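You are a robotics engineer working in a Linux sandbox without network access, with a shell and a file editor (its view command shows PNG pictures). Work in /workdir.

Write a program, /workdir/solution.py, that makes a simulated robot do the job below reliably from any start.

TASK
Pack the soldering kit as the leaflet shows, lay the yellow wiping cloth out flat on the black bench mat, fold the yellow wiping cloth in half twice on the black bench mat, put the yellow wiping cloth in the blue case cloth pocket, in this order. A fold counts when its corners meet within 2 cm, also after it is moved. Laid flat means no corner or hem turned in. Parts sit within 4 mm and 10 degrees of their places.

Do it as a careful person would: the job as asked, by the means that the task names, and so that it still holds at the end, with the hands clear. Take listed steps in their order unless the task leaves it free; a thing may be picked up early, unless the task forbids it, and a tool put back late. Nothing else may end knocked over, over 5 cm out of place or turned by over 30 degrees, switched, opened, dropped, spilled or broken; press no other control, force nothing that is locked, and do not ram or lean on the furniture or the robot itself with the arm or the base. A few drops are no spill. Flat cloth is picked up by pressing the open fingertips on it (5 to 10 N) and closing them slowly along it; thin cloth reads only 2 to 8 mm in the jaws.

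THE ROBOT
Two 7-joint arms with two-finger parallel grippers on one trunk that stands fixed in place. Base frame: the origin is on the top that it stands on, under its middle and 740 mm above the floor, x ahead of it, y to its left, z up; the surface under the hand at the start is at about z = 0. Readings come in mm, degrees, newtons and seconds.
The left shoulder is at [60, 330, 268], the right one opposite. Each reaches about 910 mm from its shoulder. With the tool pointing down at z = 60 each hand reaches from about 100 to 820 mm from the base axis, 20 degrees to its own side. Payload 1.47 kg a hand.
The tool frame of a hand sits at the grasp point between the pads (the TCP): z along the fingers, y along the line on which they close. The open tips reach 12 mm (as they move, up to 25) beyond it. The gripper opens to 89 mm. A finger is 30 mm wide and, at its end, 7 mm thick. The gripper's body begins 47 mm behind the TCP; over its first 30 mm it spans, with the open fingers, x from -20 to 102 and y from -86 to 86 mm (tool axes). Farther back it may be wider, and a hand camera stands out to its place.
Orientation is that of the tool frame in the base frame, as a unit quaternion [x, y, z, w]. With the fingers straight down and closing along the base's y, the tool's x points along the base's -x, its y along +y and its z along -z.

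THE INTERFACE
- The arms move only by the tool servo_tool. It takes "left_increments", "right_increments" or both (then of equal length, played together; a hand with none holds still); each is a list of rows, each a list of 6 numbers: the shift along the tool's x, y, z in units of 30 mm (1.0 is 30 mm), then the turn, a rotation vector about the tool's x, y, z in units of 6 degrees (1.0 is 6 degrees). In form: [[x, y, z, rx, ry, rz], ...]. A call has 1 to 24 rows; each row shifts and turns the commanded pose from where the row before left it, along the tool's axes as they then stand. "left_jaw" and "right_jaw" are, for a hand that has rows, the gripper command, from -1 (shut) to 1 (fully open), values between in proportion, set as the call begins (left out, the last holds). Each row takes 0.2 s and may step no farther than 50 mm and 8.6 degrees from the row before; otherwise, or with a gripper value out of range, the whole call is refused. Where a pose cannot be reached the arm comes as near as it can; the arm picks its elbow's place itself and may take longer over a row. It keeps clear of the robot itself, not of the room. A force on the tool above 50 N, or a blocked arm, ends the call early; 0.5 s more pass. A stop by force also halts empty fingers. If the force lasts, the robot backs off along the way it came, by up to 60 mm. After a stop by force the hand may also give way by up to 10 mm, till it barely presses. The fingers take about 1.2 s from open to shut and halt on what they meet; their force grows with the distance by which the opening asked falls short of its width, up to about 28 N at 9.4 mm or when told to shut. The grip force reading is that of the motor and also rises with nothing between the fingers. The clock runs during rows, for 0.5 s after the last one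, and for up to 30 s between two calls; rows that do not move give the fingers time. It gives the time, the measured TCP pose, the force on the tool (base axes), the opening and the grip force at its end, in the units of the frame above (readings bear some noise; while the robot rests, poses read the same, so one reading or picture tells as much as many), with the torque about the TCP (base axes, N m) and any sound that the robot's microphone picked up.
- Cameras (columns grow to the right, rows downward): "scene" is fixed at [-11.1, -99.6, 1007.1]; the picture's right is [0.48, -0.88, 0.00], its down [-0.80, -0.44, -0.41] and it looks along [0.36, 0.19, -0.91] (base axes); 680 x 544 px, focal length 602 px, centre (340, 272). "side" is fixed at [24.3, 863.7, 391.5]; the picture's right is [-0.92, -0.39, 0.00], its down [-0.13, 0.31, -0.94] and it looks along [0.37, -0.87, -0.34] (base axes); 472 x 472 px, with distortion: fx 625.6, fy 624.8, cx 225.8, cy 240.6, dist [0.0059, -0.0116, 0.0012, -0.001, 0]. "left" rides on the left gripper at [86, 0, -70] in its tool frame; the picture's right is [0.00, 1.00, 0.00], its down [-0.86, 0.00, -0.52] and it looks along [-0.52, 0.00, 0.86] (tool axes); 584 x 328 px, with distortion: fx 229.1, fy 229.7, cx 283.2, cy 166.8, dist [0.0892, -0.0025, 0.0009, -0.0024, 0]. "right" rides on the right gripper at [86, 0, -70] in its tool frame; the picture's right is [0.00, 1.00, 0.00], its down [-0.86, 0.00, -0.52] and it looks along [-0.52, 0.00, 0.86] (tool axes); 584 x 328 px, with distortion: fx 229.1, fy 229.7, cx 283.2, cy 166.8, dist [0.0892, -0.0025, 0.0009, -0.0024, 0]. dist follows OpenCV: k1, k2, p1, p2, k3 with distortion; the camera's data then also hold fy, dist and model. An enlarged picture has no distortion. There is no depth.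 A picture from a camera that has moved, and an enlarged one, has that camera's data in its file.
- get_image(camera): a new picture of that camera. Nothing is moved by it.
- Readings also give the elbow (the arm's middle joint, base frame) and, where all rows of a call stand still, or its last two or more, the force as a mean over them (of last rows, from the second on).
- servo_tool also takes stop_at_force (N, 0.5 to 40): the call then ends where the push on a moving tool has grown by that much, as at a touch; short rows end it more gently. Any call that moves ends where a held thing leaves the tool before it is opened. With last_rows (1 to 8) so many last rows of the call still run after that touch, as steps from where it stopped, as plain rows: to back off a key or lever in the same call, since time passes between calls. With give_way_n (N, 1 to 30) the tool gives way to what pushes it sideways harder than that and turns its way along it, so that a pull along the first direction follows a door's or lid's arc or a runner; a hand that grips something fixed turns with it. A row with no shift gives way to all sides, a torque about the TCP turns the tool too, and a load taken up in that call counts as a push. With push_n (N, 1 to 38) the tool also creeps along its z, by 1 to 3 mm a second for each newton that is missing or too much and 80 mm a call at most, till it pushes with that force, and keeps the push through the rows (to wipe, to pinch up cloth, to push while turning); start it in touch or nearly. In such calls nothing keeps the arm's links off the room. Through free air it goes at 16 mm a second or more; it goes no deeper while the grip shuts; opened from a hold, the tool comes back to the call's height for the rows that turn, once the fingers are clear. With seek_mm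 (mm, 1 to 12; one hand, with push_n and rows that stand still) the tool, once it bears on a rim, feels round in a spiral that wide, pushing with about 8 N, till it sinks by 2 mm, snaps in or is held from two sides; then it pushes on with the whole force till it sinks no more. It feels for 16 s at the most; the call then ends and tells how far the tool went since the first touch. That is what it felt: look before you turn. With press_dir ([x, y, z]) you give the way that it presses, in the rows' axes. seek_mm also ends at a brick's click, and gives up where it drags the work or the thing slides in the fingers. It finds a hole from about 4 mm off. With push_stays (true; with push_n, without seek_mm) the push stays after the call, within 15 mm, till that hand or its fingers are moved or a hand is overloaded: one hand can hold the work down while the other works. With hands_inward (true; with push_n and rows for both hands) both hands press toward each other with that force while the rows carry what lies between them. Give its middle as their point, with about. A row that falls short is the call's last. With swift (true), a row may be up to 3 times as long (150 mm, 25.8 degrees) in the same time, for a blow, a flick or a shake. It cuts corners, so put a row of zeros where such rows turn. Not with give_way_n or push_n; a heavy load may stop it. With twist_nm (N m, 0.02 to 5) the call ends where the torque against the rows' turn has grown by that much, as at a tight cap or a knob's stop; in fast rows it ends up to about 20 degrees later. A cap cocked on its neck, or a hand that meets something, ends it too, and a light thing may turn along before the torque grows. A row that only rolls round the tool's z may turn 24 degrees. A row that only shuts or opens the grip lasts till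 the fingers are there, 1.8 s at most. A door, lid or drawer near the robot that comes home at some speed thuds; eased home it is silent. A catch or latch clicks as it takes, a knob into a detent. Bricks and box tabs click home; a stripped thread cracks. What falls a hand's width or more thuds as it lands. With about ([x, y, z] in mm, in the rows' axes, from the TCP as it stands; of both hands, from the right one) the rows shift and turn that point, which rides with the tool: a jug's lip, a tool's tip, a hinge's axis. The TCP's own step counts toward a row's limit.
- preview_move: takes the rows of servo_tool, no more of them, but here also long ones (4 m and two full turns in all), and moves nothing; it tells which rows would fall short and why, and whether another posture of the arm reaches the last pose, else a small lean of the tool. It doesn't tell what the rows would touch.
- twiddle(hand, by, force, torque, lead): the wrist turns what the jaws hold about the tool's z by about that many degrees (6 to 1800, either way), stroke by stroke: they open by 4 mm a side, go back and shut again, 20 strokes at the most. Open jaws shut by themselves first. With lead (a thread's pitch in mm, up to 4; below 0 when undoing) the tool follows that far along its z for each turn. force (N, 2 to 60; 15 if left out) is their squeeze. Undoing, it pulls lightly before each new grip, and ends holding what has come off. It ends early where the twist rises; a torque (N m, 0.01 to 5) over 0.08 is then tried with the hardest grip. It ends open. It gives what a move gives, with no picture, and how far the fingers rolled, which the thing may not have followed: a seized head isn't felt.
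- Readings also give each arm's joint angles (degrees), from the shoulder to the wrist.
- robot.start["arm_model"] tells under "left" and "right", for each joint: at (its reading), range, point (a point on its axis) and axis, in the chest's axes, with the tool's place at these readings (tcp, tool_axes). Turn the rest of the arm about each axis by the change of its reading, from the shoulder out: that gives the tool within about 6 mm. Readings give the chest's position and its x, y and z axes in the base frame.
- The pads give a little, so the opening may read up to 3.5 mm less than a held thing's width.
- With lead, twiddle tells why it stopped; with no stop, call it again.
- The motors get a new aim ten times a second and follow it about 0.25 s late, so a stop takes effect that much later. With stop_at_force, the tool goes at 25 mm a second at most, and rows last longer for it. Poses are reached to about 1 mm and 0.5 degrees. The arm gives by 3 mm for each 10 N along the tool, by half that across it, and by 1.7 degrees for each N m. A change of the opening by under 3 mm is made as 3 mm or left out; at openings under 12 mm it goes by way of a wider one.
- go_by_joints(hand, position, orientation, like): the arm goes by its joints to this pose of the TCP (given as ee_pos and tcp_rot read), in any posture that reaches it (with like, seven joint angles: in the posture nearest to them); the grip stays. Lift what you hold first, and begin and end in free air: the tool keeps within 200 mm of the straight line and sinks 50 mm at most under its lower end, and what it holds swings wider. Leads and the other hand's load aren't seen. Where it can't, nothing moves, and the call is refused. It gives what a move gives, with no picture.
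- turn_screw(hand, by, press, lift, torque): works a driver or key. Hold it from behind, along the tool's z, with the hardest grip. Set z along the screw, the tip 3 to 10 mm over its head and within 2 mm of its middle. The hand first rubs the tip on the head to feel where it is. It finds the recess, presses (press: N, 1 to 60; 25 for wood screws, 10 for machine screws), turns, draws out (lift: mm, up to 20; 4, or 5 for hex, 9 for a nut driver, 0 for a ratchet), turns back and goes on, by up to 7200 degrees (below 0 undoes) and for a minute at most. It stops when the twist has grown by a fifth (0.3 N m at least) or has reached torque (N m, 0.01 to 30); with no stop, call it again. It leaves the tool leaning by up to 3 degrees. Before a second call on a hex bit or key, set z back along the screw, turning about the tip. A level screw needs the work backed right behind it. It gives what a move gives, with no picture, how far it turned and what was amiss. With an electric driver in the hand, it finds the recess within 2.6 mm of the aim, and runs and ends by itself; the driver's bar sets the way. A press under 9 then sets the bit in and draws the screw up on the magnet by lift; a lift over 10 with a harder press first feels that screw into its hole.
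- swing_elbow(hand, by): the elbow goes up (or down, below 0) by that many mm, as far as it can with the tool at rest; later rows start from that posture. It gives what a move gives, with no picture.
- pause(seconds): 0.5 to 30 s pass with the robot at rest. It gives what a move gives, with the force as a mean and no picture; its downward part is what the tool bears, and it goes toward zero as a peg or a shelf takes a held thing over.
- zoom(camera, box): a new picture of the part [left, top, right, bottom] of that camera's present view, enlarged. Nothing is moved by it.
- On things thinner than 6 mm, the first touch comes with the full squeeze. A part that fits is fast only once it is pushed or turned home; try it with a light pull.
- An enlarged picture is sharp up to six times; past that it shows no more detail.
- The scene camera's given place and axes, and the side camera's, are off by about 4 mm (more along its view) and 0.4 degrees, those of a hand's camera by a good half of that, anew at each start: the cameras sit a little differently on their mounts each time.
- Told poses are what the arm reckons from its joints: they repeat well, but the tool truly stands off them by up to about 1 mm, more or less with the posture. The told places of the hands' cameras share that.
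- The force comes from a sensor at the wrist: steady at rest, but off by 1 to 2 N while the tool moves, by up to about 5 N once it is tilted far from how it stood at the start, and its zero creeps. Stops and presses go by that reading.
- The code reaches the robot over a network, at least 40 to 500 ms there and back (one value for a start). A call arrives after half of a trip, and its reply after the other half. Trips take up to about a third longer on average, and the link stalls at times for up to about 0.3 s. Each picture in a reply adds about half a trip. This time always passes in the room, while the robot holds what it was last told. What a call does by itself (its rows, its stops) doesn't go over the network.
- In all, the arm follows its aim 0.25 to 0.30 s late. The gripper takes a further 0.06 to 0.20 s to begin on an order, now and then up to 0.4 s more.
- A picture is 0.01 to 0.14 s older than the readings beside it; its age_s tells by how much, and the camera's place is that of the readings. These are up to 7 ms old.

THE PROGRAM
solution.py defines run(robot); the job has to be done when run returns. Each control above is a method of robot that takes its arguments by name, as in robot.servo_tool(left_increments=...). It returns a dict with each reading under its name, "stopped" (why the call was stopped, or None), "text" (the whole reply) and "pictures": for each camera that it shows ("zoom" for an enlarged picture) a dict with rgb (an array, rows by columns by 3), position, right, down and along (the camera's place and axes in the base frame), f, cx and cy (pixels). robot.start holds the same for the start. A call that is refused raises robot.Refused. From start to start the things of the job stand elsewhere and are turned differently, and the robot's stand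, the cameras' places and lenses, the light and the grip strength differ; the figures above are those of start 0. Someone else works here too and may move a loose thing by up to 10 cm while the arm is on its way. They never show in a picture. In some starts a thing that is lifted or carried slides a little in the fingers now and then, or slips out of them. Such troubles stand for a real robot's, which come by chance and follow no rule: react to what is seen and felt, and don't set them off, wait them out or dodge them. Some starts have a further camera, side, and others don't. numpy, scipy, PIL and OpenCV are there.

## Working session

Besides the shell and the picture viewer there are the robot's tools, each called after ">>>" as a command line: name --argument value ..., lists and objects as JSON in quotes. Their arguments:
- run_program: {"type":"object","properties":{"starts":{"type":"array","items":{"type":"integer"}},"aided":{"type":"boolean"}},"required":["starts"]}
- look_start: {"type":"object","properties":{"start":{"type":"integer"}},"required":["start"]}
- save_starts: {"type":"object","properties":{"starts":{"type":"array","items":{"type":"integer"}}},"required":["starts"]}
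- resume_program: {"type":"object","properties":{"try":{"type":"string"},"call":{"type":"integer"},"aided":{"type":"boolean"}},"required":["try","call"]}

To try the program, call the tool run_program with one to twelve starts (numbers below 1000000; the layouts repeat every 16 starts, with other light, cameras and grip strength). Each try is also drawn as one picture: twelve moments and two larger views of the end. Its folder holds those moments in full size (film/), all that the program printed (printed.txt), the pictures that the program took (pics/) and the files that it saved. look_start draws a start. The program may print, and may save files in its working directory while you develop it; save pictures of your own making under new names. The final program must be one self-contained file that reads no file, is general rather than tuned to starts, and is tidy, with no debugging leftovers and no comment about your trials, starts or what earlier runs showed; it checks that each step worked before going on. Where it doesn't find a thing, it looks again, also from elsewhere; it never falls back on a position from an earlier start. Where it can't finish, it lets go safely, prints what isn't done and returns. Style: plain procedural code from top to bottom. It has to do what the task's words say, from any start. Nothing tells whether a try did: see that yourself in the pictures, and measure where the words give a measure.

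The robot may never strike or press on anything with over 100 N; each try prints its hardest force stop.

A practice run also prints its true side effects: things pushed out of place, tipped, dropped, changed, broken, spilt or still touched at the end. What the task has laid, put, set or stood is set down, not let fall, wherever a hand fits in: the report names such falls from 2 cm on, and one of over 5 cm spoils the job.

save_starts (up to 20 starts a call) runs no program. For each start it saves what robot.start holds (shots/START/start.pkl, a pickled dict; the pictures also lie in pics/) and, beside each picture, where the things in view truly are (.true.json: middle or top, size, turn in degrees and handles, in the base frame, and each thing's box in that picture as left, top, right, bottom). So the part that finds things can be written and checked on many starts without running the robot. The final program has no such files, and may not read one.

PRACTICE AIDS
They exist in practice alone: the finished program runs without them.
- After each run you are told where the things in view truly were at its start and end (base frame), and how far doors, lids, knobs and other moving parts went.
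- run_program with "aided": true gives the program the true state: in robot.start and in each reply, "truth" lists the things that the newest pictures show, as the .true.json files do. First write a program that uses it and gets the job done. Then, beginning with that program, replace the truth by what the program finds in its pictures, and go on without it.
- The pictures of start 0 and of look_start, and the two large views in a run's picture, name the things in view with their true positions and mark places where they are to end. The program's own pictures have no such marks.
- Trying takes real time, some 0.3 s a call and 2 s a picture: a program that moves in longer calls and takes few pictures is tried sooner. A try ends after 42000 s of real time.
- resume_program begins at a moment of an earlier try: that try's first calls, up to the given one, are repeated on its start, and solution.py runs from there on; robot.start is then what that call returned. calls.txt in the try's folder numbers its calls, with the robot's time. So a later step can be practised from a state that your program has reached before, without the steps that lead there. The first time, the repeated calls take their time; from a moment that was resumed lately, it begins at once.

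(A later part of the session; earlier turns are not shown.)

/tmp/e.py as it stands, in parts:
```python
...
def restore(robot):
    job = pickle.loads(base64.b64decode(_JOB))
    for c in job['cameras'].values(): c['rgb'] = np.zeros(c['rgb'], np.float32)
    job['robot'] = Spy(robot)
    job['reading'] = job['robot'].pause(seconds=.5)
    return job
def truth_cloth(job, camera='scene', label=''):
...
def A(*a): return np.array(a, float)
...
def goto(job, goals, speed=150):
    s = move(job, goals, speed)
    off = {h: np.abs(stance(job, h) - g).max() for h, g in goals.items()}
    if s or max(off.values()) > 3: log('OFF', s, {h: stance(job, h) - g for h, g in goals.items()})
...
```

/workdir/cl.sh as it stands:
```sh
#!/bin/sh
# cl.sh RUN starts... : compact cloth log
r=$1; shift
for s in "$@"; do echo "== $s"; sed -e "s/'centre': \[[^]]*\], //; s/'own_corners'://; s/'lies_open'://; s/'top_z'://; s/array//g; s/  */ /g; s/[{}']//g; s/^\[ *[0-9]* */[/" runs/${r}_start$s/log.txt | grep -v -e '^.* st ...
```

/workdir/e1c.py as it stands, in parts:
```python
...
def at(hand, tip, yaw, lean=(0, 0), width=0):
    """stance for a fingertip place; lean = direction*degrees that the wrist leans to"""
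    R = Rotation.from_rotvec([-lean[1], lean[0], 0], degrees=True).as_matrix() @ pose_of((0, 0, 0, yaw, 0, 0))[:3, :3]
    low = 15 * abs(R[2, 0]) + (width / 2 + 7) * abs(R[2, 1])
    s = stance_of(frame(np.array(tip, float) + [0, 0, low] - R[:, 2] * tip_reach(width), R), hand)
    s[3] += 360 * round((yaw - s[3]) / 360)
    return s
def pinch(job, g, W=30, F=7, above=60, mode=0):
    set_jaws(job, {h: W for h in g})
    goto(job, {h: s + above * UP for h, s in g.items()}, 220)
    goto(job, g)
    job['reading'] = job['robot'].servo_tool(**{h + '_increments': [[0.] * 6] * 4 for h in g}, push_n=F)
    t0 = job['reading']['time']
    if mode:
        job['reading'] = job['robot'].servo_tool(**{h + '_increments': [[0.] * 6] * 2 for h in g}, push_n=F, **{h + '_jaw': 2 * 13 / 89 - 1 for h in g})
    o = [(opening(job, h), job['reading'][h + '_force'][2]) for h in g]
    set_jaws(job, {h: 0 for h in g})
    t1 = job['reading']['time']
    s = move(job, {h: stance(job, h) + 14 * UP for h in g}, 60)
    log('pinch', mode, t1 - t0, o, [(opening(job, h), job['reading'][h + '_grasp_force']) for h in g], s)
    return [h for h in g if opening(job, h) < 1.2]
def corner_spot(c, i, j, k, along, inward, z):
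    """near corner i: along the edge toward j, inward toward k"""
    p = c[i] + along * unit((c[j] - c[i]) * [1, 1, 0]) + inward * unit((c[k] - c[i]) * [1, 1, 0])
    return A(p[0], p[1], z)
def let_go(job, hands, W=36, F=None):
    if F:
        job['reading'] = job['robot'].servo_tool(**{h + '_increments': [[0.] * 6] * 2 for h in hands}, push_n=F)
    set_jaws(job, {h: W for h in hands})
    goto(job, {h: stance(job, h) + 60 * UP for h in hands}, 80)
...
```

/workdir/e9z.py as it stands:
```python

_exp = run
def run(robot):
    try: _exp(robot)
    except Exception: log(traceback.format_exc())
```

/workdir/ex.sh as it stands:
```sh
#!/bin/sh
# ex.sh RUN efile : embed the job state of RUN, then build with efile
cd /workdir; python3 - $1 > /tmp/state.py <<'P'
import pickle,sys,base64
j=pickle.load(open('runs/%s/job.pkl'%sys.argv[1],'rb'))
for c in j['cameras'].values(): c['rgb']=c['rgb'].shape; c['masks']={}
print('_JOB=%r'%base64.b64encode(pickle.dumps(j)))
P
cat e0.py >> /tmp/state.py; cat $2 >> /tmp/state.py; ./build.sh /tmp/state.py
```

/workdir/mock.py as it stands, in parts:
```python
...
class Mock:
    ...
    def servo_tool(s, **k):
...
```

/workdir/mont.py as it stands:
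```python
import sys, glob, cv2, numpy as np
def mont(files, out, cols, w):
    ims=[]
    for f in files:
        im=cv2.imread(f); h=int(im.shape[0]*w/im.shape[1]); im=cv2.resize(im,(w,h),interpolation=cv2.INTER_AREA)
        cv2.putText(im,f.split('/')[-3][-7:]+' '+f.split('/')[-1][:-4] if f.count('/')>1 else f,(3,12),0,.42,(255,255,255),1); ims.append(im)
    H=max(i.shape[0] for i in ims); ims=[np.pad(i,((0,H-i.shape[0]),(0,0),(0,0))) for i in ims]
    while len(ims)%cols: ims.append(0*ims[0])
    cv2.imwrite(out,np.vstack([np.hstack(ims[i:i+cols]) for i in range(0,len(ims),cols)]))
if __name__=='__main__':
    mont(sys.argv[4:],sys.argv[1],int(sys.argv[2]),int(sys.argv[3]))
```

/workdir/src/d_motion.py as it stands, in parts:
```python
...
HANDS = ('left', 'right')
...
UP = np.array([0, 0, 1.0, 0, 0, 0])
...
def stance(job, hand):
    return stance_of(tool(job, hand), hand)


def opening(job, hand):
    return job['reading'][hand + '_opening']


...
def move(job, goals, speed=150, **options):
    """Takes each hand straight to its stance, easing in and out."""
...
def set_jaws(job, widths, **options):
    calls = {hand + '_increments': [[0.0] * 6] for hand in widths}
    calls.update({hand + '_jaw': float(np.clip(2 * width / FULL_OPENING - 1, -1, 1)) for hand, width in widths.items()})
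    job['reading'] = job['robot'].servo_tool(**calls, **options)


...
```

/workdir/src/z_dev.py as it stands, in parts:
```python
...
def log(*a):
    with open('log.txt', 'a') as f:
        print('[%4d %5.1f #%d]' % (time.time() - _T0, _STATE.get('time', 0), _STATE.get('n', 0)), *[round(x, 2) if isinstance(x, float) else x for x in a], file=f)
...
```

>>> run_program --starts '[0,17,34,52,70,87,105,125]' --aided true

```text
start 0: the program ran to its end; ended at 197 s after 80 calls; force stops 0; side effects: sk cloth is still touched; picture: runs/017_start0/film.png
truly, at the start (base frame, mm): orange gas can middle [416.0, -84.0, 55.0], turned -84.0 degrees; heat gel bottle middle [418.0, 152.0, 40.0], turned -45.0 degrees; red fitting brush middle [262.0, 80.0, 13.0], turned -93.0 degrees; blue fitting brush middle [235.0, 25.0, 13.0], turned -85.0 degrees; small flux tin middle [388.0, 42.0, 18.0], turned 101.0 degrees; green solder reel middle [335.0, 143.0, 23.0], turned 116.0 degrees; red tape spool middle [408.0, -26.0, 14.0], turned -177.0 degrees; brown abrasive block middle [288.0, -53.0, 15.0], turned -81.0 degrees; small olive box middle [221.0, 145.0, 16.0], turned 37.0 degrees; yellow wiping cloth middle [309.0, -221.0, 6.0], its own corners [[175.0, -148.0, 3.0], [168.0, -327.0, 1.0], [441.0, -354.0, 1.0], [446.0, -119.0, 4.0]], 64% lying open; black bench mat top [322.0, 0.0, 2.0], turned 90.0 degrees; blue case cloth pocket top [431.0, 330.0, 4.0], turned 90.0 degrees; soldering kit leaflet middle [595.0, -10.0, 133.0], turned -90.0 degrees; yellow pipe tail middle [363.0, -386.0, 49.0], turned 90.0 degrees; blue pipe tail middle [311.0, -386.0, 49.0], turned 90.0 degrees; blue soldering case middle [345.0, 330.0, 19.0], turned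 -90.0 degrees
truly, at the end (base frame, mm): orange gas can middle [254.0, 516.0, 53.0], turned -88.0 degrees; heat gel bottle middle [273.0, 564.0, 38.0], turned -45.0 degrees; red fitting brush middle [419.0, 589.0, 18.0], turned -73.0 degrees; blue fitting brush middle [428.0, 519.0, 11.0], turned -83.0 degrees; small flux tin middle [315.0, 570.0, 16.0], turned 101.0 degrees; green solder reel middle [296.0, 514.0, 21.0], turned 114.0 degrees; red tape spool middle [424.0, 464.0, 12.0], turned -130.0 degrees; brown abrasive block middle [377.0, 566.0, 13.0], turned -45.0 degrees; small olive box middle [346.0, 527.0, 31.0], turned 46.0 degrees; yellow wiping cloth middle [260.0, -137.0, 14.0], its own corners [[175.0, -149.0, 3.0], [229.0, -110.0, 13.0], [427.0, -162.0, 3.0], [217.0, -155.0, 13.0]], 25% lying open; black bench mat top [322.0, 0.0, 2.0], turned 90.0 degrees; blue case cloth pocket top [431.0, 330.0, 4.0], turned 90.0 degrees; yellow pipe tail middle [363.0, -386.0, 49.0], turned 90.0 degrees; green pipe tail middle [207.0, -386.0, 49.0], turned 90.0 degrees; soldering kit leaflet middle [595.0, -10.0, 133.0], turned -90.0 degrees; red pipe tail middle [259.0, -386.0, 49.0], turned 90.0 degrees

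start 17: the program ran to its end; ended at 181 s after 82 calls; force stops 0; side effects: sk cloth is still touched; picture: runs/017_start17/film.png
truly, at the start (base frame, mm): orange gas can middle [440.0, -15.0, 55.0], turned 139.0 degrees; heat gel bottle middle [247.0, -41.0, 40.0], turned -171.0 degrees; red fitting brush middle [275.0, 75.0, 13.0], turned -90.0 degrees; blue fitting brush middle [287.0, 25.0, 13.0], turned -93.0 degrees; small flux tin middle [424.0, 114.0, 18.0], turned -41.0 degrees; green solder reel middle [228.0, 134.0, 23.0], turned 167.0 degrees; red tape spool middle [327.0, 138.0, 14.0], turned 10.0 degrees; brown abrasive block middle [147.0, 41.0, 15.0], turned 78.0 degrees; small olive box middle [148.0, 140.0, 16.0], turned -98.0 degrees; yellow wiping cloth middle [303.0, -232.0, 9.0], its own corners [[169.0, -156.0, 3.0], [162.0, -336.0, 1.0], [434.0, -363.0, 1.0], [440.0, -128.0, 3.0]], 64% lying open; black bench mat top [323.0, 0.0, 2.0], turned 90.0 degrees; blue case cloth pocket top [431.0, 330.0, 4.0], turned 90.0 degrees; blue soldering case middle [345.0, 330.0, 19.0], turned -90.0 degrees; soldering kit leaflet middle [595.0, -10.0, 133.0], turned -90.0 degrees; yellow pipe tail middle [363.0, -386.0, 49.0], turned 90.0 degrees; blue pipe tail middle [311.0, -386.0, 49.0], turned 90.0 degrees
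truly, at the end (base frame, mm): orange gas can middle [181.0, 521.0, 20.0], turned 91.0 degrees; heat gel bottle middle [276.0, 562.0, 38.0], turned 177.0 degrees; red fitting brush middle [406.0, 460.0, 11.0], turned -78.0 degrees; blue fitting brush middle [498.0, 621.0, 14.0], turned 44.0 degrees; small flux tin middle [319.0, 560.0, 16.0], turned -47.0 degrees; green solder reel middle [272.0, 151.0, 23.0], turned 174.0 degrees; red tape spool middle [321.0, 160.0, 14.0], turned 15.0 degrees; brown abrasive block middle [375.0, 586.0, 13.0], turned 151.0 degrees; small olive box middle [369.0, 530.0, 16.0], turned -96.0 degrees; yellow wiping cloth middle [310.0, -234.0, 7.0], its own corners [[169.0, -157.0, 3.0], [181.0, -363.0, 2.0], [425.0, -365.0, 2.0], [438.0, -125.0, 5.0]], 65% lying open; black bench mat top [323.0, 0.0, 2.0], turned 90.0 degrees; blue case cloth pocket top [431.0, 330.0, 4.0], turned 90.0 degrees; yellow pipe tail middle [363.0, -386.0, 49.0], turned 90.0 degrees; white pipe liner middle [363.0, -434.0, 17.0], turned 90.0 degrees; blue pipe tail middle [311.0, -386.0, 49.0], turned 90.0 degrees; white pipe liner middle [311.0, -434.0, 17.0], turned 90.0 degrees

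start 34: the program ran to its end; ended at 188 s after 82 calls; force stops 1, the hardest at 50 N; side effects: sk cloth is still touched; picture: runs/017_start34/film.png
truly, at the start (base frame, mm): orange gas can middle [353.0, -46.0, 55.0], turned 63.0 degrees; heat gel bottle middle [300.0, 157.0, 40.0], turned 151.0 degrees; red fitting brush middle [269.0, 68.0, 13.0], turned -103.0 degrees; blue fitting brush middle [240.0, -13.0, 13.0], turned -92.0 degrees; small flux tin middle [386.0, 68.0, 18.0], turned -91.0 degrees; green solder reel middle [393.0, 159.0, 23.0], turned 167.0 degrees; red tape spool middle [424.0, -3.0, 14.0], turned -36.0 degrees; brown abrasive block middle [174.0, -62.0, 15.0], turned -7.0 degrees; small olive box middle [197.0, 145.0, 16.0], turned -27.0 degrees; yellow wiping cloth middle [309.0, -221.0, 6.0], its own corners [[175.0, -148.0, 3.0], [168.0, -327.0, 1.0], [441.0, -354.0, 1.0], [446.0, -119.0, 4.0]], 64% lying open; black bench mat top [322.0, 0.0, 2.0], turned 90.0 degrees; blue case cloth pocket top [431.0, 330.0, 4.0], turned 90.0 degrees; soldering kit leaflet middle [595.0, -10.0, 133.0], turned -90.0 degrees; yellow pipe tail middle [363.0, -386.0, 49.0], turned 90.0 degrees; blue pipe tail middle [311.0, -386.0, 49.0], turned 90.0 degrees; blue soldering case middle [345.0, 330.0, 19.0], turned -90.0 degrees
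truly, at the end (base frame, mm): orange gas can middle [246.0, 526.0, 53.0], turned 74.0 degrees; heat gel bottle middle [277.0, 566.0, 38.0], turned 154.0 degrees; red fitting brush middle [399.0, 571.0, 25.0], turned -121.0 degrees; blue fitting brush middle [428.0, 508.0, 11.0], turned -79.0 degrees; small flux tin middle [347.0, 610.0, 16.0], turned -9.0 degrees; green solder reel middle [310.0, 524.0, 21.0], turned 161.0 degrees; red tape spool middle [437.0, 478.0, 12.0], turned 125.0 degrees; brown abrasive block middle [355.0, 555.0, 16.0], turned -31.0 degrees; small olive box middle [189.0, 155.0, 16.0], turned -25.0 degrees; yellow wiping cloth middle [320.0, -231.0, 7.0], its own corners [[178.0, -147.0, 3.0], [189.0, -358.0, 1.0], [458.0, -358.0, 1.0], [446.0, -117.0, 5.0]], 68% lying open; black bench mat top [322.0, 0.0, 2.0], turned 90.0 degrees; blue case cloth pocket top [431.0, 330.0, 4.0], turned 90.0 degrees; yellow pipe tail middle [363.0, -386.0, 49.0], turned 90.0 degrees; white pipe liner middle [363.0, -434.0, 17.0], turned 90.0 degrees; blue pipe tail middle [311.0, -386.0, 49.0], turned 90.0 degrees; white pipe liner middle [311.0, -434.0, 17.0], turned 90.0 degrees

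start 52: the program ran to its end; ended at 186 s after 81 calls; force stops 0; side effects: sk cloth is still touched; picture: runs/017_start52/film.png
truly, at the start (base frame, mm): orange gas can middle [437.0, 115.0, 55.0], turned 47.0 degrees; heat gel bottle middle [234.0, 137.0, 40.0], turned 13.0 degrees; red fitting brush middle [278.0, 68.0, 13.0], turned -98.0 degrees; blue fitting brush middle [273.0, 4.0, 13.0], turned -80.0 degrees; small flux tin middle [424.0, -73.0, 18.0], turned 137.0 degrees; green solder reel middle [349.0, 143.0, 23.0], turned -91.0 degrees; red tape spool middle [253.0, -90.0, 14.0], turned -122.0 degrees; brown abrasive block middle [158.0, 26.0, 15.0], turned -56.0 degrees; small olive box middle [383.0, 38.0, 16.0], turned 100.0 degrees; yellow wiping cloth middle [309.0, -221.0, 6.0], its own corners [[175.0, -148.0, 3.0], [168.0, -327.0, 1.0], [441.0, -354.0, 1.0], [446.0, -119.0, 4.0]], 64% lying open; black bench mat top [322.0, 0.0, 2.0], turned 90.0 degrees; blue case cloth pocket top [431.0, 330.0, 4.0], turned 90.0 degrees; soldering kit leaflet middle [595.0, -10.0, 133.0], turned -90.0 degrees; yellow pipe tail middle [363.0, -386.0, 49.0], turned 90.0 degrees; blue soldering case middle [345.0, 330.0, 19.0], turned -90.0 degrees; blue pipe tail middle [311.0, -386.0, 49.0], turned 90.0 degrees
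truly, at the end (base frame, mm): orange gas can middle [177.0, 520.0, 20.0], turned 91.0 degrees; heat gel bottle middle [275.0, 565.0, 38.0], turned 14.0 degrees; red fitting brush middle [394.0, 591.0, 32.0], turned 21.0 degrees; blue fitting brush middle [426.0, 522.0, 11.0], turned -80.0 degrees; small flux tin middle [323.0, 574.0, 16.0], turned 133.0 degrees; green solder reel middle [296.0, 524.0, 21.0], turned -87.0 degrees; red tape spool middle [473.0, 475.0, 12.0], turned -109.0 degrees; brown abrasive block middle [370.0, 579.0, 21.0], turned -69.0 degrees; small olive box middle [347.0, 522.0, 14.0], turned 99.0 degrees; yellow wiping cloth middle [321.0, -230.0, 6.0], its own corners [[181.0, -146.0, 3.0], [188.0, -357.0, 1.0], [461.0, -355.0, 1.0], [447.0, -115.0, 4.0]], 69% lying open; black bench mat top [322.0, 0.0, 2.0], turned 90.0 degrees; blue case cloth pocket top [431.0, 330.0, 4.0], turned 90.0 degrees; yellow pipe tail middle [363.0, -386.0, 49.0], turned 90.0 degrees; white pipe liner middle [363.0, -434.0, 17.0], turned 90.0 degrees; blue pipe tail middle [311.0, -386.0, 49.0], turned 90.0 degrees; white pipe liner middle [311.0, -434.0, 17.0], turned 90.0 degrees

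start 70: the program ran to its end; ended at 116 s after 50 calls; force stops 0; side effects: none; picture: runs/017_start70/film.png
truly, at the start (base frame, mm): orange gas can middle [426.0, -42.0, 55.0], turned -14.0 degrees; heat gel bottle middle [400.0, 42.0, 40.0], turned 58.0 degrees; red fitting brush middle [299.0, 77.0, 13.0], turned -91.0 degrees; blue fitting brush middle [295.0, 28.0, 13.0], turned -90.0 degrees; small flux tin middle [338.0, -61.0, 18.0], turned -90.0 degrees; green solder reel middle [388.0, 146.0, 23.0], turned -134.0 degrees; red tape spool middle [233.0, -70.0, 14.0], turned 8.0 degrees; brown abrasive block middle [169.0, -12.0, 15.0], turned 106.0 degrees; small olive box middle [293.0, 140.0, 16.0], turned -148.0 degrees; yellow wiping cloth middle [309.0, -221.0, 6.0], its own corners [[175.0, -148.0, 3.0], [167.0, -327.0, 1.0], [441.0, -354.0, 1.0], [446.0, -120.0, 4.0]], 64% lying open; black bench mat top [322.0, 0.0, 2.0], turned 90.0 degrees; blue case cloth pocket top [431.0, 330.0, 4.0], turned 90.0 degrees; soldering kit leaflet middle [595.0, -10.0, 133.0], turned -90.0 degrees; blue soldering case middle [345.0, 330.0, 19.0], turned -90.0 degrees; yellow pipe tail middle [363.0, -386.0, 49.0], turned 90.0 degrees; blue pipe tail middle [311.0, -386.0, 49.0], turned 90.0 degrees
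truly, at the end (base frame, mm):

start 87: the program ran to its end; ended at 177 s after 84 calls; force stops 0; side effects: none; picture: runs/017_start87/film.png
truly, at the start (base frame, mm): orange gas can middle [412.0, 37.0, 55.0], turned 143.0 degrees; heat gel bottle middle [316.0, 139.0, 40.0], turned -6.0 degrees; red fitting brush middle [275.0, 75.0, 13.0], turned -90.0 degrees; blue fitting brush middle [299.0, 27.0, 13.0], turned -87.0 degrees; small flux tin middle [343.0, -44.0, 18.0], turned 78.0 degrees; green solder reel middle [194.0, 127.0, 23.0], turned 86.0 degrees; red tape spool middle [417.0, 113.0, 14.0], turned -161.0 degrees; brown abrasive block middle [213.0, -64.0, 15.0], turned -103.0 degrees; small olive box middle [252.0, 148.0, 16.0], turned -88.0 degrees; yellow wiping cloth middle [321.0, -236.0, 10.0], its own corners [[188.0, -158.0, 3.0], [180.0, -338.0, 1.0], [453.0, -365.0, 1.0], [459.0, -132.0, 3.0]], 64% lying open; black bench mat top [322.0, 0.0, 2.0], turned 90.0 degrees; blue case cloth pocket top [431.0, 330.0, 4.0], turned 90.0 degrees; soldering kit leaflet middle [595.0, -10.0, 133.0], turned -90.0 degrees; yellow pipe tail middle [363.0, -386.0, 49.0], turned 90.0 degrees; blue soldering case middle [345.0, 330.0, 19.0], turned -90.0 degrees
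truly, at the end (base frame, mm): orange gas can middle [245.0, 526.0, 53.0], turned 150.0 degrees; heat gel bottle middle [260.0, 669.0, 17.0], turned 128.0 degrees; red fitting brush middle [459.0, 578.0, 23.0], turned 83.0 degrees; blue fitting brush middle [438.0, 519.0, 11.0], turned -87.0 degrees; small flux tin middle [355.0, 582.0, 26.0], turned 39.0 degrees; green solder reel middle [295.0, 519.0, 21.0], turned 94.0 degrees; red tape spool middle [425.0, 574.0, 12.0], turned -37.0 degrees; brown abrasive block middle [214.0, -63.0, 15.0], turned -104.0 degrees; small olive box middle [352.0, 520.0, 14.0], turned -87.0 degrees; yellow wiping cloth middle [327.0, -234.0, 7.0], its own corners [[191.0, -156.0, 3.0], [190.0, -356.0, 1.0], [463.0, -364.0, 1.0], [455.0, -126.0, 4.0]], 66% lying open; black bench mat top [322.0, 0.0, 2.0], turned 90.0 degrees; blue case cloth pocket top [431.0, 330.0, 4.0], turned 90.0 degrees; green pipe tail middle [207.0, -386.0, 49.0], turned 90.0 degrees; red pipe tail middle [259.0, -386.0, 49.0], turned 90.0 degrees; blue pipe tail middle [311.0, -386.0, 49.0], turned 90.0 degrees; white pipe liner middle [207.0, -434.0, 17.0], turned 90.0 degrees

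start 105: the program ran to its end; ended at 187 s after 83 calls; force stops 1, the hardest at 51 N; side effects: sk cloth is still touched; picture: runs/017_start105/film.png
truly, at the start (base frame, mm): orange gas can middle [422.0, 76.0, 55.0], turned -108.0 degrees; heat gel bottle middle [442.0, 143.0, 40.0], turned -30.0 degrees; red fitting brush middle [272.0, 73.0, 13.0], turned -88.0 degrees; blue fitting brush middle [283.0, 17.0, 13.0], turned -102.0 degrees; small flux tin middle [434.0, -56.0, 18.0], turned -84.0 degrees; green solder reel middle [345.0, 158.0, 23.0], turned -143.0 degrees; red tape spool middle [342.0, -101.0, 14.0], turned 2.0 degrees; brown abrasive block middle [157.0, -32.0, 15.0], turned 14.0 degrees; small olive box middle [204.0, 136.0, 16.0], turned -97.0 degrees; yellow wiping cloth middle [309.0, -221.0, 6.0], its own corners [[175.0, -148.0, 3.0], [168.0, -327.0, 1.0], [441.0, -354.0, 1.0], [446.0, -119.0, 4.0]], 64% lying open; black bench mat top [322.0, 0.0, 2.0], turned 90.0 degrees; blue case cloth pocket top [431.0, 330.0, 4.0], turned 90.0 degrees; soldering kit leaflet middle [595.0, -10.0, 133.0], turned -90.0 degrees; blue soldering case middle [345.0, 330.0, 19.0], turned -90.0 degrees; yellow pipe tail middle [363.0, -386.0, 49.0], turned 90.0 degrees; blue pipe tail middle [311.0, -386.0, 49.0], turned 90.0 degrees
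truly, at the end (base frame, mm): orange gas can middle [253.0, 540.0, 53.0], turned -105.0 degrees; heat gel bottle middle [358.0, 642.0, 17.0], turned 178.0 degrees; red fitting brush middle [406.0, 542.0, 29.0], turned -86.0 degrees; blue fitting brush middle [429.0, 517.0, 26.0], turned -59.0 degrees; small flux tin middle [323.0, 567.0, 16.0], turned -85.0 degrees; green solder reel middle [278.0, 494.0, 23.0], turned 150.0 degrees; red tape spool middle [458.0, 497.0, 12.0], turned 143.0 degrees; brown abrasive block middle [382.0, 576.0, 29.0], turned 27.0 degrees; small olive box middle [370.0, 515.0, 16.0], turned -103.0 degrees; yellow wiping cloth middle [279.0, 102.0, 14.0], its own corners [[200.0, 151.0, 3.0], [238.0, -8.0, 3.0], [234.0, 147.0, 6.0], [431.0, 157.0, 3.0]], 37% lying open; black bench mat top [322.0, 0.0, 2.0], turned 90.0 degrees; blue case cloth pocket top [431.0, 330.0, 4.0], turned 90.0 degrees; blue soldering case middle [345.0, 330.0, 19.0], turned -90.0 degrees; soldering kit leaflet middle [595.0, -10.0, 133.0], turned -90.0 degrees; green pipe tail middle [207.0, -386.0, 49.0], turned 90.0 degrees; red pipe tail middle [259.0, -386.0, 49.0], turned 90.0 degrees

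start 125: the program ran to its end; ended at 200 s after 85 calls; force stops 0; side effects: none; picture: runs/017_start125/film.png
truly, at the start (base frame, mm): orange gas can middle [250.0, 136.0, 55.0], turned -14.0 degrees; heat gel bottle middle [410.0, 127.0, 40.0], turned 23.0 degrees; red fitting brush middle [288.0, 69.0, 13.0], turned -89.0 degrees; blue fitting brush middle [286.0, -2.0, 13.0], turned -90.0 degrees; small flux tin middle [402.0, 57.0, 18.0], turned -2.0 degrees; green solder reel middle [356.0, -70.0, 23.0], turned 85.0 degrees; red tape spool middle [153.0, 45.0, 14.0], turned 54.0 degrees; brown abrasive block middle [247.0, -91.0, 15.0], turned -33.0 degrees; small olive box middle [165.0, 146.0, 16.0], turned -16.0 degrees; yellow wiping cloth middle [339.0, -221.0, 10.0], its own corners [[208.0, -139.0, 3.0], [196.0, -319.0, 1.0], [468.0, -352.0, 1.0], [479.0, -119.0, 3.0]], 64% lying open; black bench mat top [322.0, 0.0, 2.0], turned 90.0 degrees; blue case cloth pocket top [431.0, 330.0, 4.0], turned 90.0 degrees; soldering kit leaflet middle [595.0, -10.0, 133.0], turned -90.0 degrees; blue soldering case middle [345.0, 330.0, 19.0], turned -90.0 degrees; yellow pipe tail middle [363.0, -386.0, 49.0], turned 90.0 degrees; blue pipe tail middle [311.0, -386.0, 49.0], turned 90.0 degrees
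truly, at the end (base frame, mm): orange gas can middle [247.0, 532.0, 53.0], turned -13.0 degrees; heat gel bottle middle [277.0, 566.0, 38.0], turned 22.0 degrees; red fitting brush middle [415.0, 564.0, 33.0], turned -90.0 degrees; blue fitting brush middle [434.0, 518.0, 25.0], turned -91.0 degrees; small flux tin middle [329.0, 583.0, 16.0], turned 1.0 degrees; green solder reel middle [359.0, -69.0, 23.0], turned 91.0 degrees; red tape spool middle [371.0, 560.0, 20.0], turned 4.0 degrees; brown abrasive block middle [246.0, -86.0, 15.0], turned -28.0 degrees; small olive box middle [352.0, 518.0, 14.0], turned -16.0 degrees; yellow wiping cloth middle [344.0, -222.0, 6.0], its own corners [[208.0, -138.0, 3.0], [204.0, -332.0, 1.0], [477.0, -356.0, 1.0], [473.0, -113.0, 4.0]], 66% lying open; black bench mat top [322.0, 0.0, 2.0], turned 90.0 degrees; blue case cloth pocket top [431.0, 330.0, 4.0], turned 90.0 degrees; green pipe tail middle [207.0, -386.0, 49.0], turned 90.0 degrees; red pipe tail middle [259.0, -386.0, 49.0], turned 90.0 degrees; blue pipe tail middle [311.0, -386.0, 49.0], turned 90.0 degrees; yellow pipe tail middle [363.0, -386.0, 49.0], turned 90.0 degrees
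```

```bash
cd /workdir; W=200 ./cl.sh 017 0 17 34 52 70 87 105 125 | grep -e == -e pinch\  -e 'OFF s' -e Error -e flat -e 'fold'; for s in 0 17 34 52 87 105; do ls runs/017_start$s/pics/*left.png | sed -n 3p; done > /tmp/f.txt; python3 mont.py v/m1.png 3 584 $(cat /tmp/f.txt)
```

```text
== 0
[156.3 #59] pinch 0 5.9 [(28.5, 8.3), (28.0, 8.9)] [(1.6, 27.9), (0.0, 0.1)] stopped in row 2 (left hand): the held thing left the tool; the commanded pose is now the measured one
[182.9 #74] flat  45.0, [[176, -152, 15], [229, -113, 12], [438, -162, 12], [216, -153, 20]], 0.25
[196.8 #80] pinch 0 2.4 [(28.0, 6.2), (28.0, 7.9)] [(0.0, 22.8), (1.9, 27.5)] stopped in row 2 (left hand): the held thing left the tool; the commanded pose is now the measured one
== 17
[145.9 #60] pinch 1 7.3 [(12.8, 6.8), (12.8, 7.5)] [(0.0, 22.7), (0.0, 0.0)] None
[168.3 #75] flat  31.0, [[169, -157, 3], [173, -355, 1], [442, -362, 1], [438, -126, 4]], 0.66
[180.8 #82] pinch 1 3.3 [(13.3, 7.4), (11.9, 6.7)] [(0.0, 22.5), (1.7, 27.8)] stopped in row 2 (left hand): the held thing left the tool; the commanded pose is now the measured one
== 34
[151.6 #62] pinch 0 5.6 [(28.5, 9.2), (28.0, 7.7)] [(0.0, 22.9), (0.0, 5.0)] stopped in row 2 (left hand): the held thing left the tool; the commanded pose is now the measured one
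[172.6 #76] flat  29.0, [[178, -147, 3], [178, -339, 1], [450, -359, 1], [446, -118, 5]], 0.66
[188.0 #82] pinch 0 5.7 [(28.5, 8.1), (28.0, 9.1)] [(0.0, 0.1), (1.3, 28.3)] stopped in row 2 (left hand): the held thing left the tool; the commanded pose is now the measured one
== 52
[146.5 #60] pinch 1 7.7 [(12.1, 6.9), (13.6, 6.2)] [(0.0, 0.0), (0.0, 0.1)] stopped in row 2 (left hand): the held thing left the tool; the commanded pose is now the measured one
[168.5 #74] flat  30.0, [[179, -146, 3], [177, -343, 1], [450, -360, 1], [447, -119, 4]], 0.68
[186.0 #81] pinch 1 7.5 [(11.2, 6.8), (9.5, 6.3)] [(0.3, 0.1), (1.2, 6.8)] stopped in row 2 (left hand): the held thing left the tool; the commanded pose is now the measured one
== 70
TypeError: NoneType object is not subscriptable
== 87
[136.4 #60] pinch 1 7.4 [(12.4, 8.1), (11.6, 8.5)] [(0.0, 23.3), (0.0, 12.8)] stopped in row 2 (left hand): the held thing left the tool; the commanded pose is now the measured one
[158.2 #75] flat  31.0, [[191, -156, 3], [190, -356, 1], [463, -364, 1], [455, -126, 4]], 0.66
[176.9 #84] pinch 1 2.6 [(12.7, 0.4), (12.7, 0.2)] [(0.0, 22.9), (0.0, 22.9)] None
== 105
[145.8 #60] pinch 0 5.7 [(27.9, 8.8), (27.9, 7.9)] [(0.0, 0.1), (2.3, 5.4)] None
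[168.0 #75] flat  58.0, [[209, 146, 3], [237, -24, 5], [223, 157, 13], [431, 157, 3]], 0.38
[186.7 #83] pinch 0 1.4 [(26.0, 5.5), (26.5, 8.3)] [(0.0, 21.5), (2.3, 27.8)] None
== 125
[153.0 #61] pinch 1 7.6 [(12.4, 7.1), (12.4, 6.0)] [(0.0, 21.9), (0.0, 0.0)] stopped in row 2 (left hand): the held thing left the tool; the commanded pose is now the measured one
[176.8 #76] flat  28.0, [[208, -138, 3], [204, -332, 1], [477, -356, 1], [473, -113, 4]], 0.66
[199.6 #85] pinch 1 2.8 [(12.8, 0.0), (12.8, 0.2)] [(0.0, 22.3), (0.0, 21.9)] None
```

View /workdir/v/m1.png

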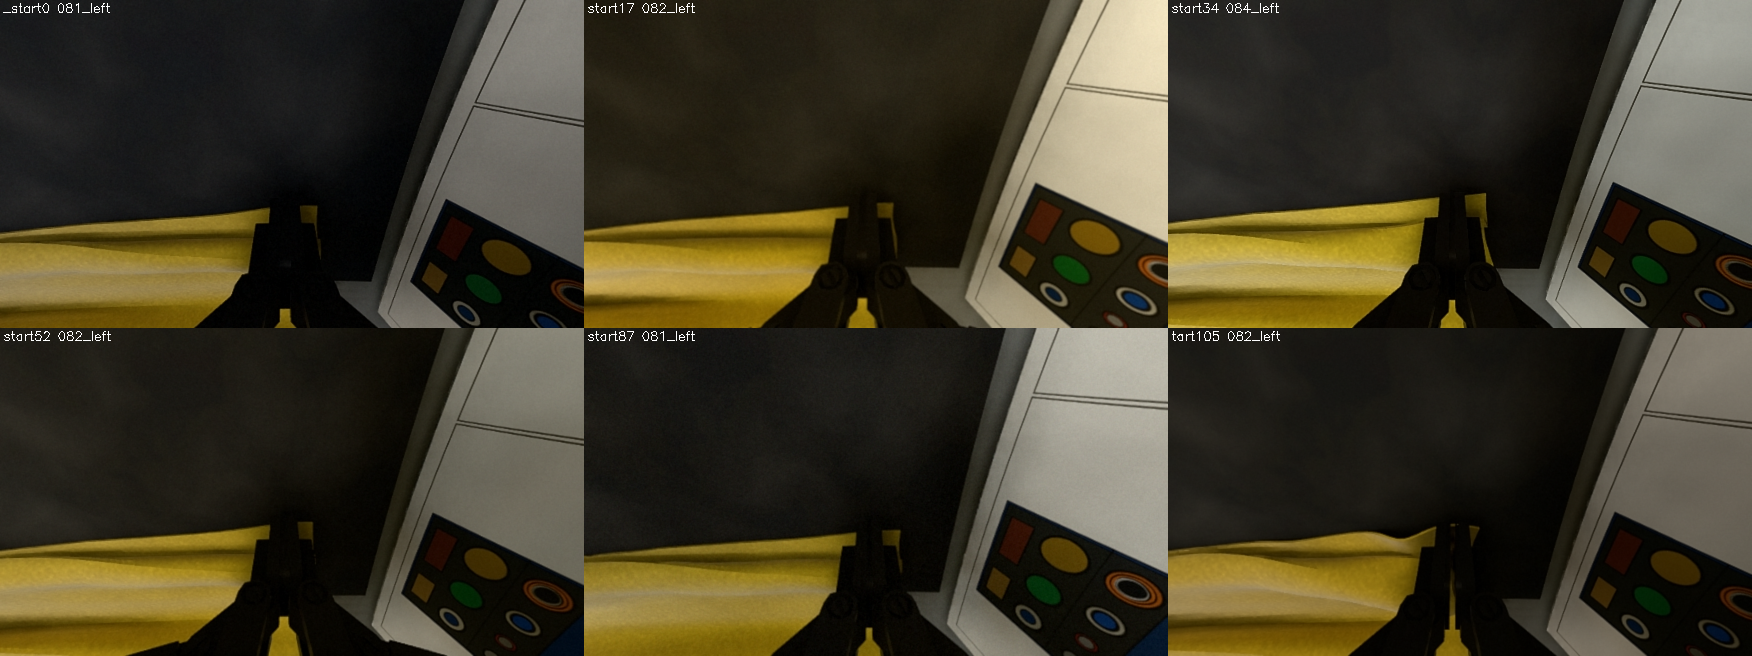

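```bash
cd /workdir
python3 - <<'E'
s=open('e1c.py').read()
a=s.index('def pinch('); b=s.index('def corner_spot(')
s=s[:a]+'''def still(job, hands, n=2, **k):
    job['reading'] = job['robot'].servo_tool(**{h + '_increments': [[0.] * 6] * n for h in hands}, **k)
def jaws(hands, w): return {h + '_jaw': 2 * w / 89 - 1 for h in hands}
def grip(job, hands): return [(opening(job, h), job['reading'][h + '_grasp_force']) for h in hands]
def pinch(job, g, W=30, F=7, above=60, mode=0):
    set_jaws(job, {h: W for h in g})
    goto(job, {h: s + above * UP for h, s in g.items()}, 220)
    goto(job, g)
    still(job, g, 4, push_n=F)
    t0 = job['reading']['time']
    still(job, g, 2, push_n=F, **jaws(g, 4 if mode == 1 else 0))
    o, t1 = [grip(job, g)], job['reading']['time']
    if mode == 1:
        still(job, g, 2, push_n=F, **jaws(g, 0)); o.append(grip(job, g))
    weak = [h for h in g if job['reading'][h + '_grasp_force'] < 15]
    if mode == 2 and weak:
        still(job, weak, 1, **jaws(weak, 7)); o.append(grip(job, g))
        still(job, weak, 1, **jaws(weak, 0)); o.append(grip(job, g))
    s = move(job, {h: stance(job, h) + 14 * UP for h in g}, 60)
    log('pinch', (W, F, mode), t1 - t0, o, grip(job, g), bool(s))
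    return [h for h in g if opening(job, h) < 1.2]
'''+s[b:]
open('e1c.py','w').write(s)
E
cat > e8.py <<'E'
def run(robot):
    job = restore(robot); robot = job['robot']
    c = truth_cloth(job, label='start')
    m = job['mat'][:3, 3]
    W = 34
    goto(job, {'left': A(380, 100, 300, 90, 0, 0), 'right': A(400, -380, 300, -90, 0, 0)}, 240)
    set_jaws(job, {'left': 20})
    g = at('left', corner_spot(c, 3, 2, 0, 0, 19, 7), 90, width=20)
    goto(job, {'left': g + 60 * UP}, 220); goto(job, {'left': g})
    still(job, ['left'], 4, push_n=5)
    move(job, {'left': stance(job, 'left') + A(0, 100, 0, 0, 0, 0)}, 80, push_n=5)
    log(stance(job, 'left'), job['reading']['left_force'])
    goto(job, {'left': stance(job, 'left') + 150 * UP})
    c = truth_cloth(job, 'left', 'dragged')
    g = {'right': at('right', corner_spot(c, 2, 3, 1, 17, W / 2 + 5, 5), -90, width=W), 'left': at('left', corner_spot(c, 3, 2, 0, 17, W / 2 + 5, 7), 90, width=W)}
    if pinch(job, g, W, 7, 150, 1): return
    truth_cloth(job, 'left', 'pinched')
    def both(x, z, y=m[1], half=143): return {'left': A(x, y + half, z, 90, 0, 0), 'right': A(x, y - half, z, -90, 0, 0)}
    goto(job, both(400, 110, m[1] - 170, 140))
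    goto(job, both(300, 320, m[1] - 130))
    goto(job, both(185, 320))
    truth_cloth(job, 'scene', 'hanging')
    goto(job, both(185, 262), 100)
    goto(job, both(390, 70), 100)
    goto(job, both(430, 33), 60)
    truth_cloth(job, 'left', 'laid')
    let_go(job, HANDS, W + 4, 3)
    goto(job, {'left': A(400, 330, 280, 90, 0, 0), 'right': A(400, -380, 280, -90, 0, 0)}, 240)
    c = truth_cloth(job, label='flat')
E
cat e1c.py e8.py e9z.py > /tmp/e8.py; ./ex.sh 011_start12 /tmp/e8.py; python3 mock.py 12; grep -A12 Traceback /tmp/mock/*12/log.txt | head -40
```

```text
12 ok, sim 42
```

>>> resume_program --try "011_start12" --call 242 --aided true

```text
start 12: the program ran to its end; ended at 403 s after 17 calls; force stops 0; side effects: sk cloth is still touched; picture: runs/018_start12/film.png
truly, at the start (base frame, mm): orange gas can middle [455.0, -57.0, 55.0], turned 147.0 degrees; heat gel bottle middle [426.0, 22.0, 40.0], turned 18.0 degrees; red fitting brush middle [281.0, 63.0, 13.0], turned -71.0 degrees; blue fitting brush middle [280.0, 0.0, 13.0], turned -90.0 degrees; small flux tin middle [353.0, -80.0, 18.0], turned 10.0 degrees; green solder reel middle [382.0, 130.0, 23.0], turned -97.0 degrees; red tape spool middle [153.0, -70.0, 14.0], turned 13.0 degrees; brown abrasive block middle [244.0, -71.0, 15.0], turned 41.0 degrees; small olive box middle [214.0, 135.0, 16.0], turned -163.0 degrees; yellow wiping cloth middle [309.0, -221.0, 6.0], its own corners [[175.0, -148.0, 3.0], [168.0, -327.0, 1.0], [441.0, -354.0, 1.0], [446.0, -119.0, 4.0]], 64% lying open; black bench mat top [322.0, 0.0, 2.0], turned 90.0 degrees; blue case cloth pocket top [431.0, 330.0, 4.0], turned 90.0 degrees; yellow pipe tail middle [363.0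, -386.0, 49.0], turned 90.0 degrees; blue pipe tail middle [311.0, -386.0, 49.0], turned 90.0 degrees; soldering kit leaflet middle [595.0, -10.0, 133.0], turned -90.0 degrees; red pipe tail middle [259.0, -386.0, 49.0], turned 90.0 degrees
truly, at the end (base frame, mm): orange gas can middle [314.0, 404.0, 57.0], turned 148.0 degrees; blue fitting brush middle [315.0, 247.0, 64.0], turned 167.0 degrees; small flux tin middle [252.0, 400.0, 20.0], turned 11.0 degrees; red tape spool middle [252.0, 257.0, 16.0], turned 15.0 degrees; brown abrasive block middle [195.0, 379.0, 17.0], turned 90.0 degrees; small olive box middle [196.0, 274.0, 18.0], turned -90.0 degrees; yellow wiping cloth middle [329.0, -204.0, 6.0], its own corners [[197.0, -149.0, 3.0], [191.0, -338.0, 1.0], [434.0, -363.0, 1.0], [444.0, -28.0, 4.0]], 77% lying open; black bench mat top [322.0, 0.0, 2.0], turned 90.0 degrees; blue case cloth pocket top [431.0, 330.0, 4.0], turned 90.0 degrees; yellow pipe tail middle [363.0, -386.0, 49.0], turned 90.0 degrees; white pipe liner middle [363.0, -434.0, 17.0], turned 90.0 degrees; blue pipe tail middle [311.0, -386.0, 49.0], turned 90.0 degrees; white pipe liner middle [311.0, -434.0, 17.0], turned 90.0 degrees; soldering kit leaflet middle [595.0, -10.0, 133.0], turned -90.0 degrees; red pipe tail middle [259.0, -386.0, 49.0], turned 90.0 degrees; white pipe liner middle [259.0, -434.0, 17.0], turned 90.0 degrees
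```

```bash
cd /workdir; W=260 ./cl.sh 018 12; python3 mont.py v/m1.png 2 700 $(ls runs/018_start12/pics/*left.png | tail -1) $(ls runs/018_start12/film/* | tail -1)
```

```text
== 12
[385.2 #8] [427.3 -24.9 28.2 89.8 0.8 -0.2] [0.4, -2.8, 5.6]
[387.6 #9] OFF None left: ([-0.5, 2.9, -3.7, -0. , -0.6, 0.1])
[387.6 #10] dragged  24.0, [[197, -149, 3], [175, -315, 1], [448, -363, 1], [444, -26, 4]], 0.79
[402.6 #17] pinch (34, 7, 1) 2.2 [[(4.5, 2.2), (3.2, 0.7)], [(2.5, 23.6), (0.0, 19.4)]] [(2.5, 24.2), (0.0, 19.7)] True
```

View /workdir/v/m1.png

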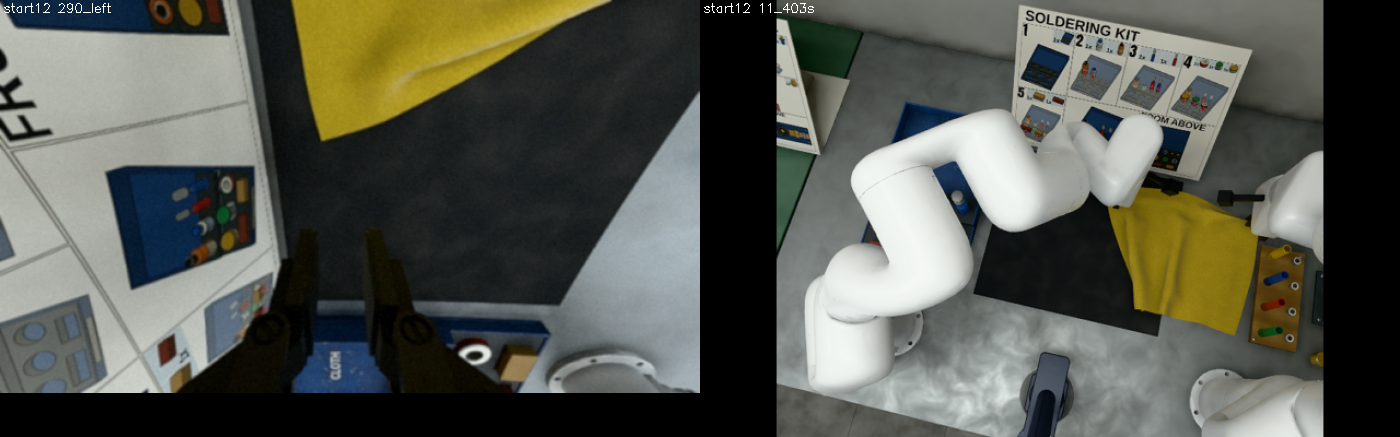

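```bash
cd /workdir
tail -22 runs/018_start12/calls.txt | cut -c1-80; cat > e8.py <<'E'
def run(robot):
    job = restore(robot); robot = job['robot']
    h = 'left'
    c = truth_cloth(job, h, 'c')
    for W, F, a, b, mode in [(34, 7, 17, 5, 0), (34, 7, 17, 12, 0), (34, 7, 25, 5, 0), (40, 7, 17, 6, 0), (34, 5, 17, 8, 0), (34, 10, 17, 8, 0), (34, 7, 17, 10, 1), (46, 7, 17, 8, 1)]:
        g = {h: at(h, corner_spot(c, 3, 2, 0, a, W / 2 + b, 7), 90, width=W)}
        log((a, b))
        pinch(job, g, W, F, 25, mode)
        truth_cloth(job, h, 'up')
        goto(job, g)
        let_go(job, [h], W + 4, 3)
        c = truth_cloth(job, h, 'released')
E
cat e1c.py e8.py e9z.py > /tmp/e8.py; ./ex.sh 011_start12 /tmp/e8.py; python3 mock.py 12; grep -A12 Traceback /tmp/mock/*12/log.txt | head -40
```

```text
238 362.6 s get_image
239 364.9 s servo_tool
240 366.7 s servo_tool
241 369.9 s servo_tool
242 370.1 s get_image
243 371.5 s pause
244 371.8 s zoom
245 375.3 s servo_tool
246 376.6 s servo_tool
247 379.2 s servo_tool
248 381.0 s servo_tool
249 382.6 s servo_tool
250 385.2 s servo_tool
251 387.6 s servo_tool
252 387.8 s get_image
253 389.3 s servo_tool
254 391.1 s servo_tool
255 393.5 s servo_tool
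256 395.0 s servo_tool
257 397.2 s servo_tool
258 401.4 s servo_tool
259 402.6 s servo_tool
12 ok, sim 78
```

>>> resume_program --try "018_start12" --call 252 --aided true

```text
start 12: the program ran to its end; ended at 524 s after 100 calls; force stops 0; side effects: none; picture: runs/019_start12/film.png
truly, at the start (base frame, mm): orange gas can middle [455.0, -57.0, 55.0], turned 147.0 degrees; heat gel bottle middle [426.0, 22.0, 40.0], turned 18.0 degrees; red fitting brush middle [281.0, 63.0, 13.0], turned -71.0 degrees; blue fitting brush middle [280.0, 0.0, 13.0], turned -90.0 degrees; small flux tin middle [353.0, -80.0, 18.0], turned 10.0 degrees; green solder reel middle [382.0, 130.0, 23.0], turned -97.0 degrees; red tape spool middle [153.0, -70.0, 14.0], turned 13.0 degrees; brown abrasive block middle [244.0, -71.0, 15.0], turned 41.0 degrees; small olive box middle [214.0, 135.0, 16.0], turned -163.0 degrees; yellow wiping cloth middle [309.0, -221.0, 6.0], its own corners [[175.0, -148.0, 3.0], [168.0, -327.0, 1.0], [441.0, -354.0, 1.0], [446.0, -119.0, 4.0]], 64% lying open; black bench mat top [322.0, 0.0, 2.0], turned 90.0 degrees; blue case cloth pocket top [431.0, 330.0, 4.0], turned 90.0 degrees; yellow pipe tail middle [363.0, -386.0, 49.0], turned 90.0 degrees; blue pipe tail middle [311.0, -386.0, 49.0], turned 90.0 degrees; soldering kit leaflet middle [595.0, -10.0, 133.0], turned -90.0 degrees; red pipe tail middle [259.0, -386.0, 49.0], turned 90.0 degrees
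truly, at the end (base frame, mm): orange gas can middle [314.0, 404.0, 57.0], turned 148.0 degrees; heat gel bottle middle [316.0, 343.0, 42.0], turned 17.0 degrees; red fitting brush middle [315.0, 292.0, 64.0], turned 179.0 degrees; small flux tin middle [252.0, 400.0, 20.0], turned 11.0 degrees; green solder reel middle [252.0, 326.0, 25.0], turned -97.0 degrees; red tape spool middle [252.0, 257.0, 16.0], turned 15.0 degrees; small olive box middle [196.0, 274.0, 18.0], turned -90.0 degrees; yellow wiping cloth middle [332.0, -178.0, 6.0], its own corners [[226.0, -107.0, 3.0], [191.0, -313.0, 1.0], [468.0, -335.0, 1.0], [404.0, -41.0, 3.0]], 75% lying open; black bench mat top [322.0, 0.0, 2.0], turned 90.0 degrees; blue case cloth pocket top [431.0, 330.0, 4.0], turned 90.0 degrees; soldering kit leaflet middle [595.0, -10.0, 133.0], turned -90.0 degrees; yellow pipe tail middle [363.0, -386.0, 49.0], turned 90.0 degrees; blue pipe tail middle [311.0, -386.0, 49.0], turned 90.0 degrees; red pipe tail middle [259.0, -386.0, 49.0], turned 90.0 degrees; white pipe liner middle [363.0, -434.0, 17.0], turned 90.0 degrees; white pipe liner middle [311.0, -434.0, 17.0], turned 90.0 degrees
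```

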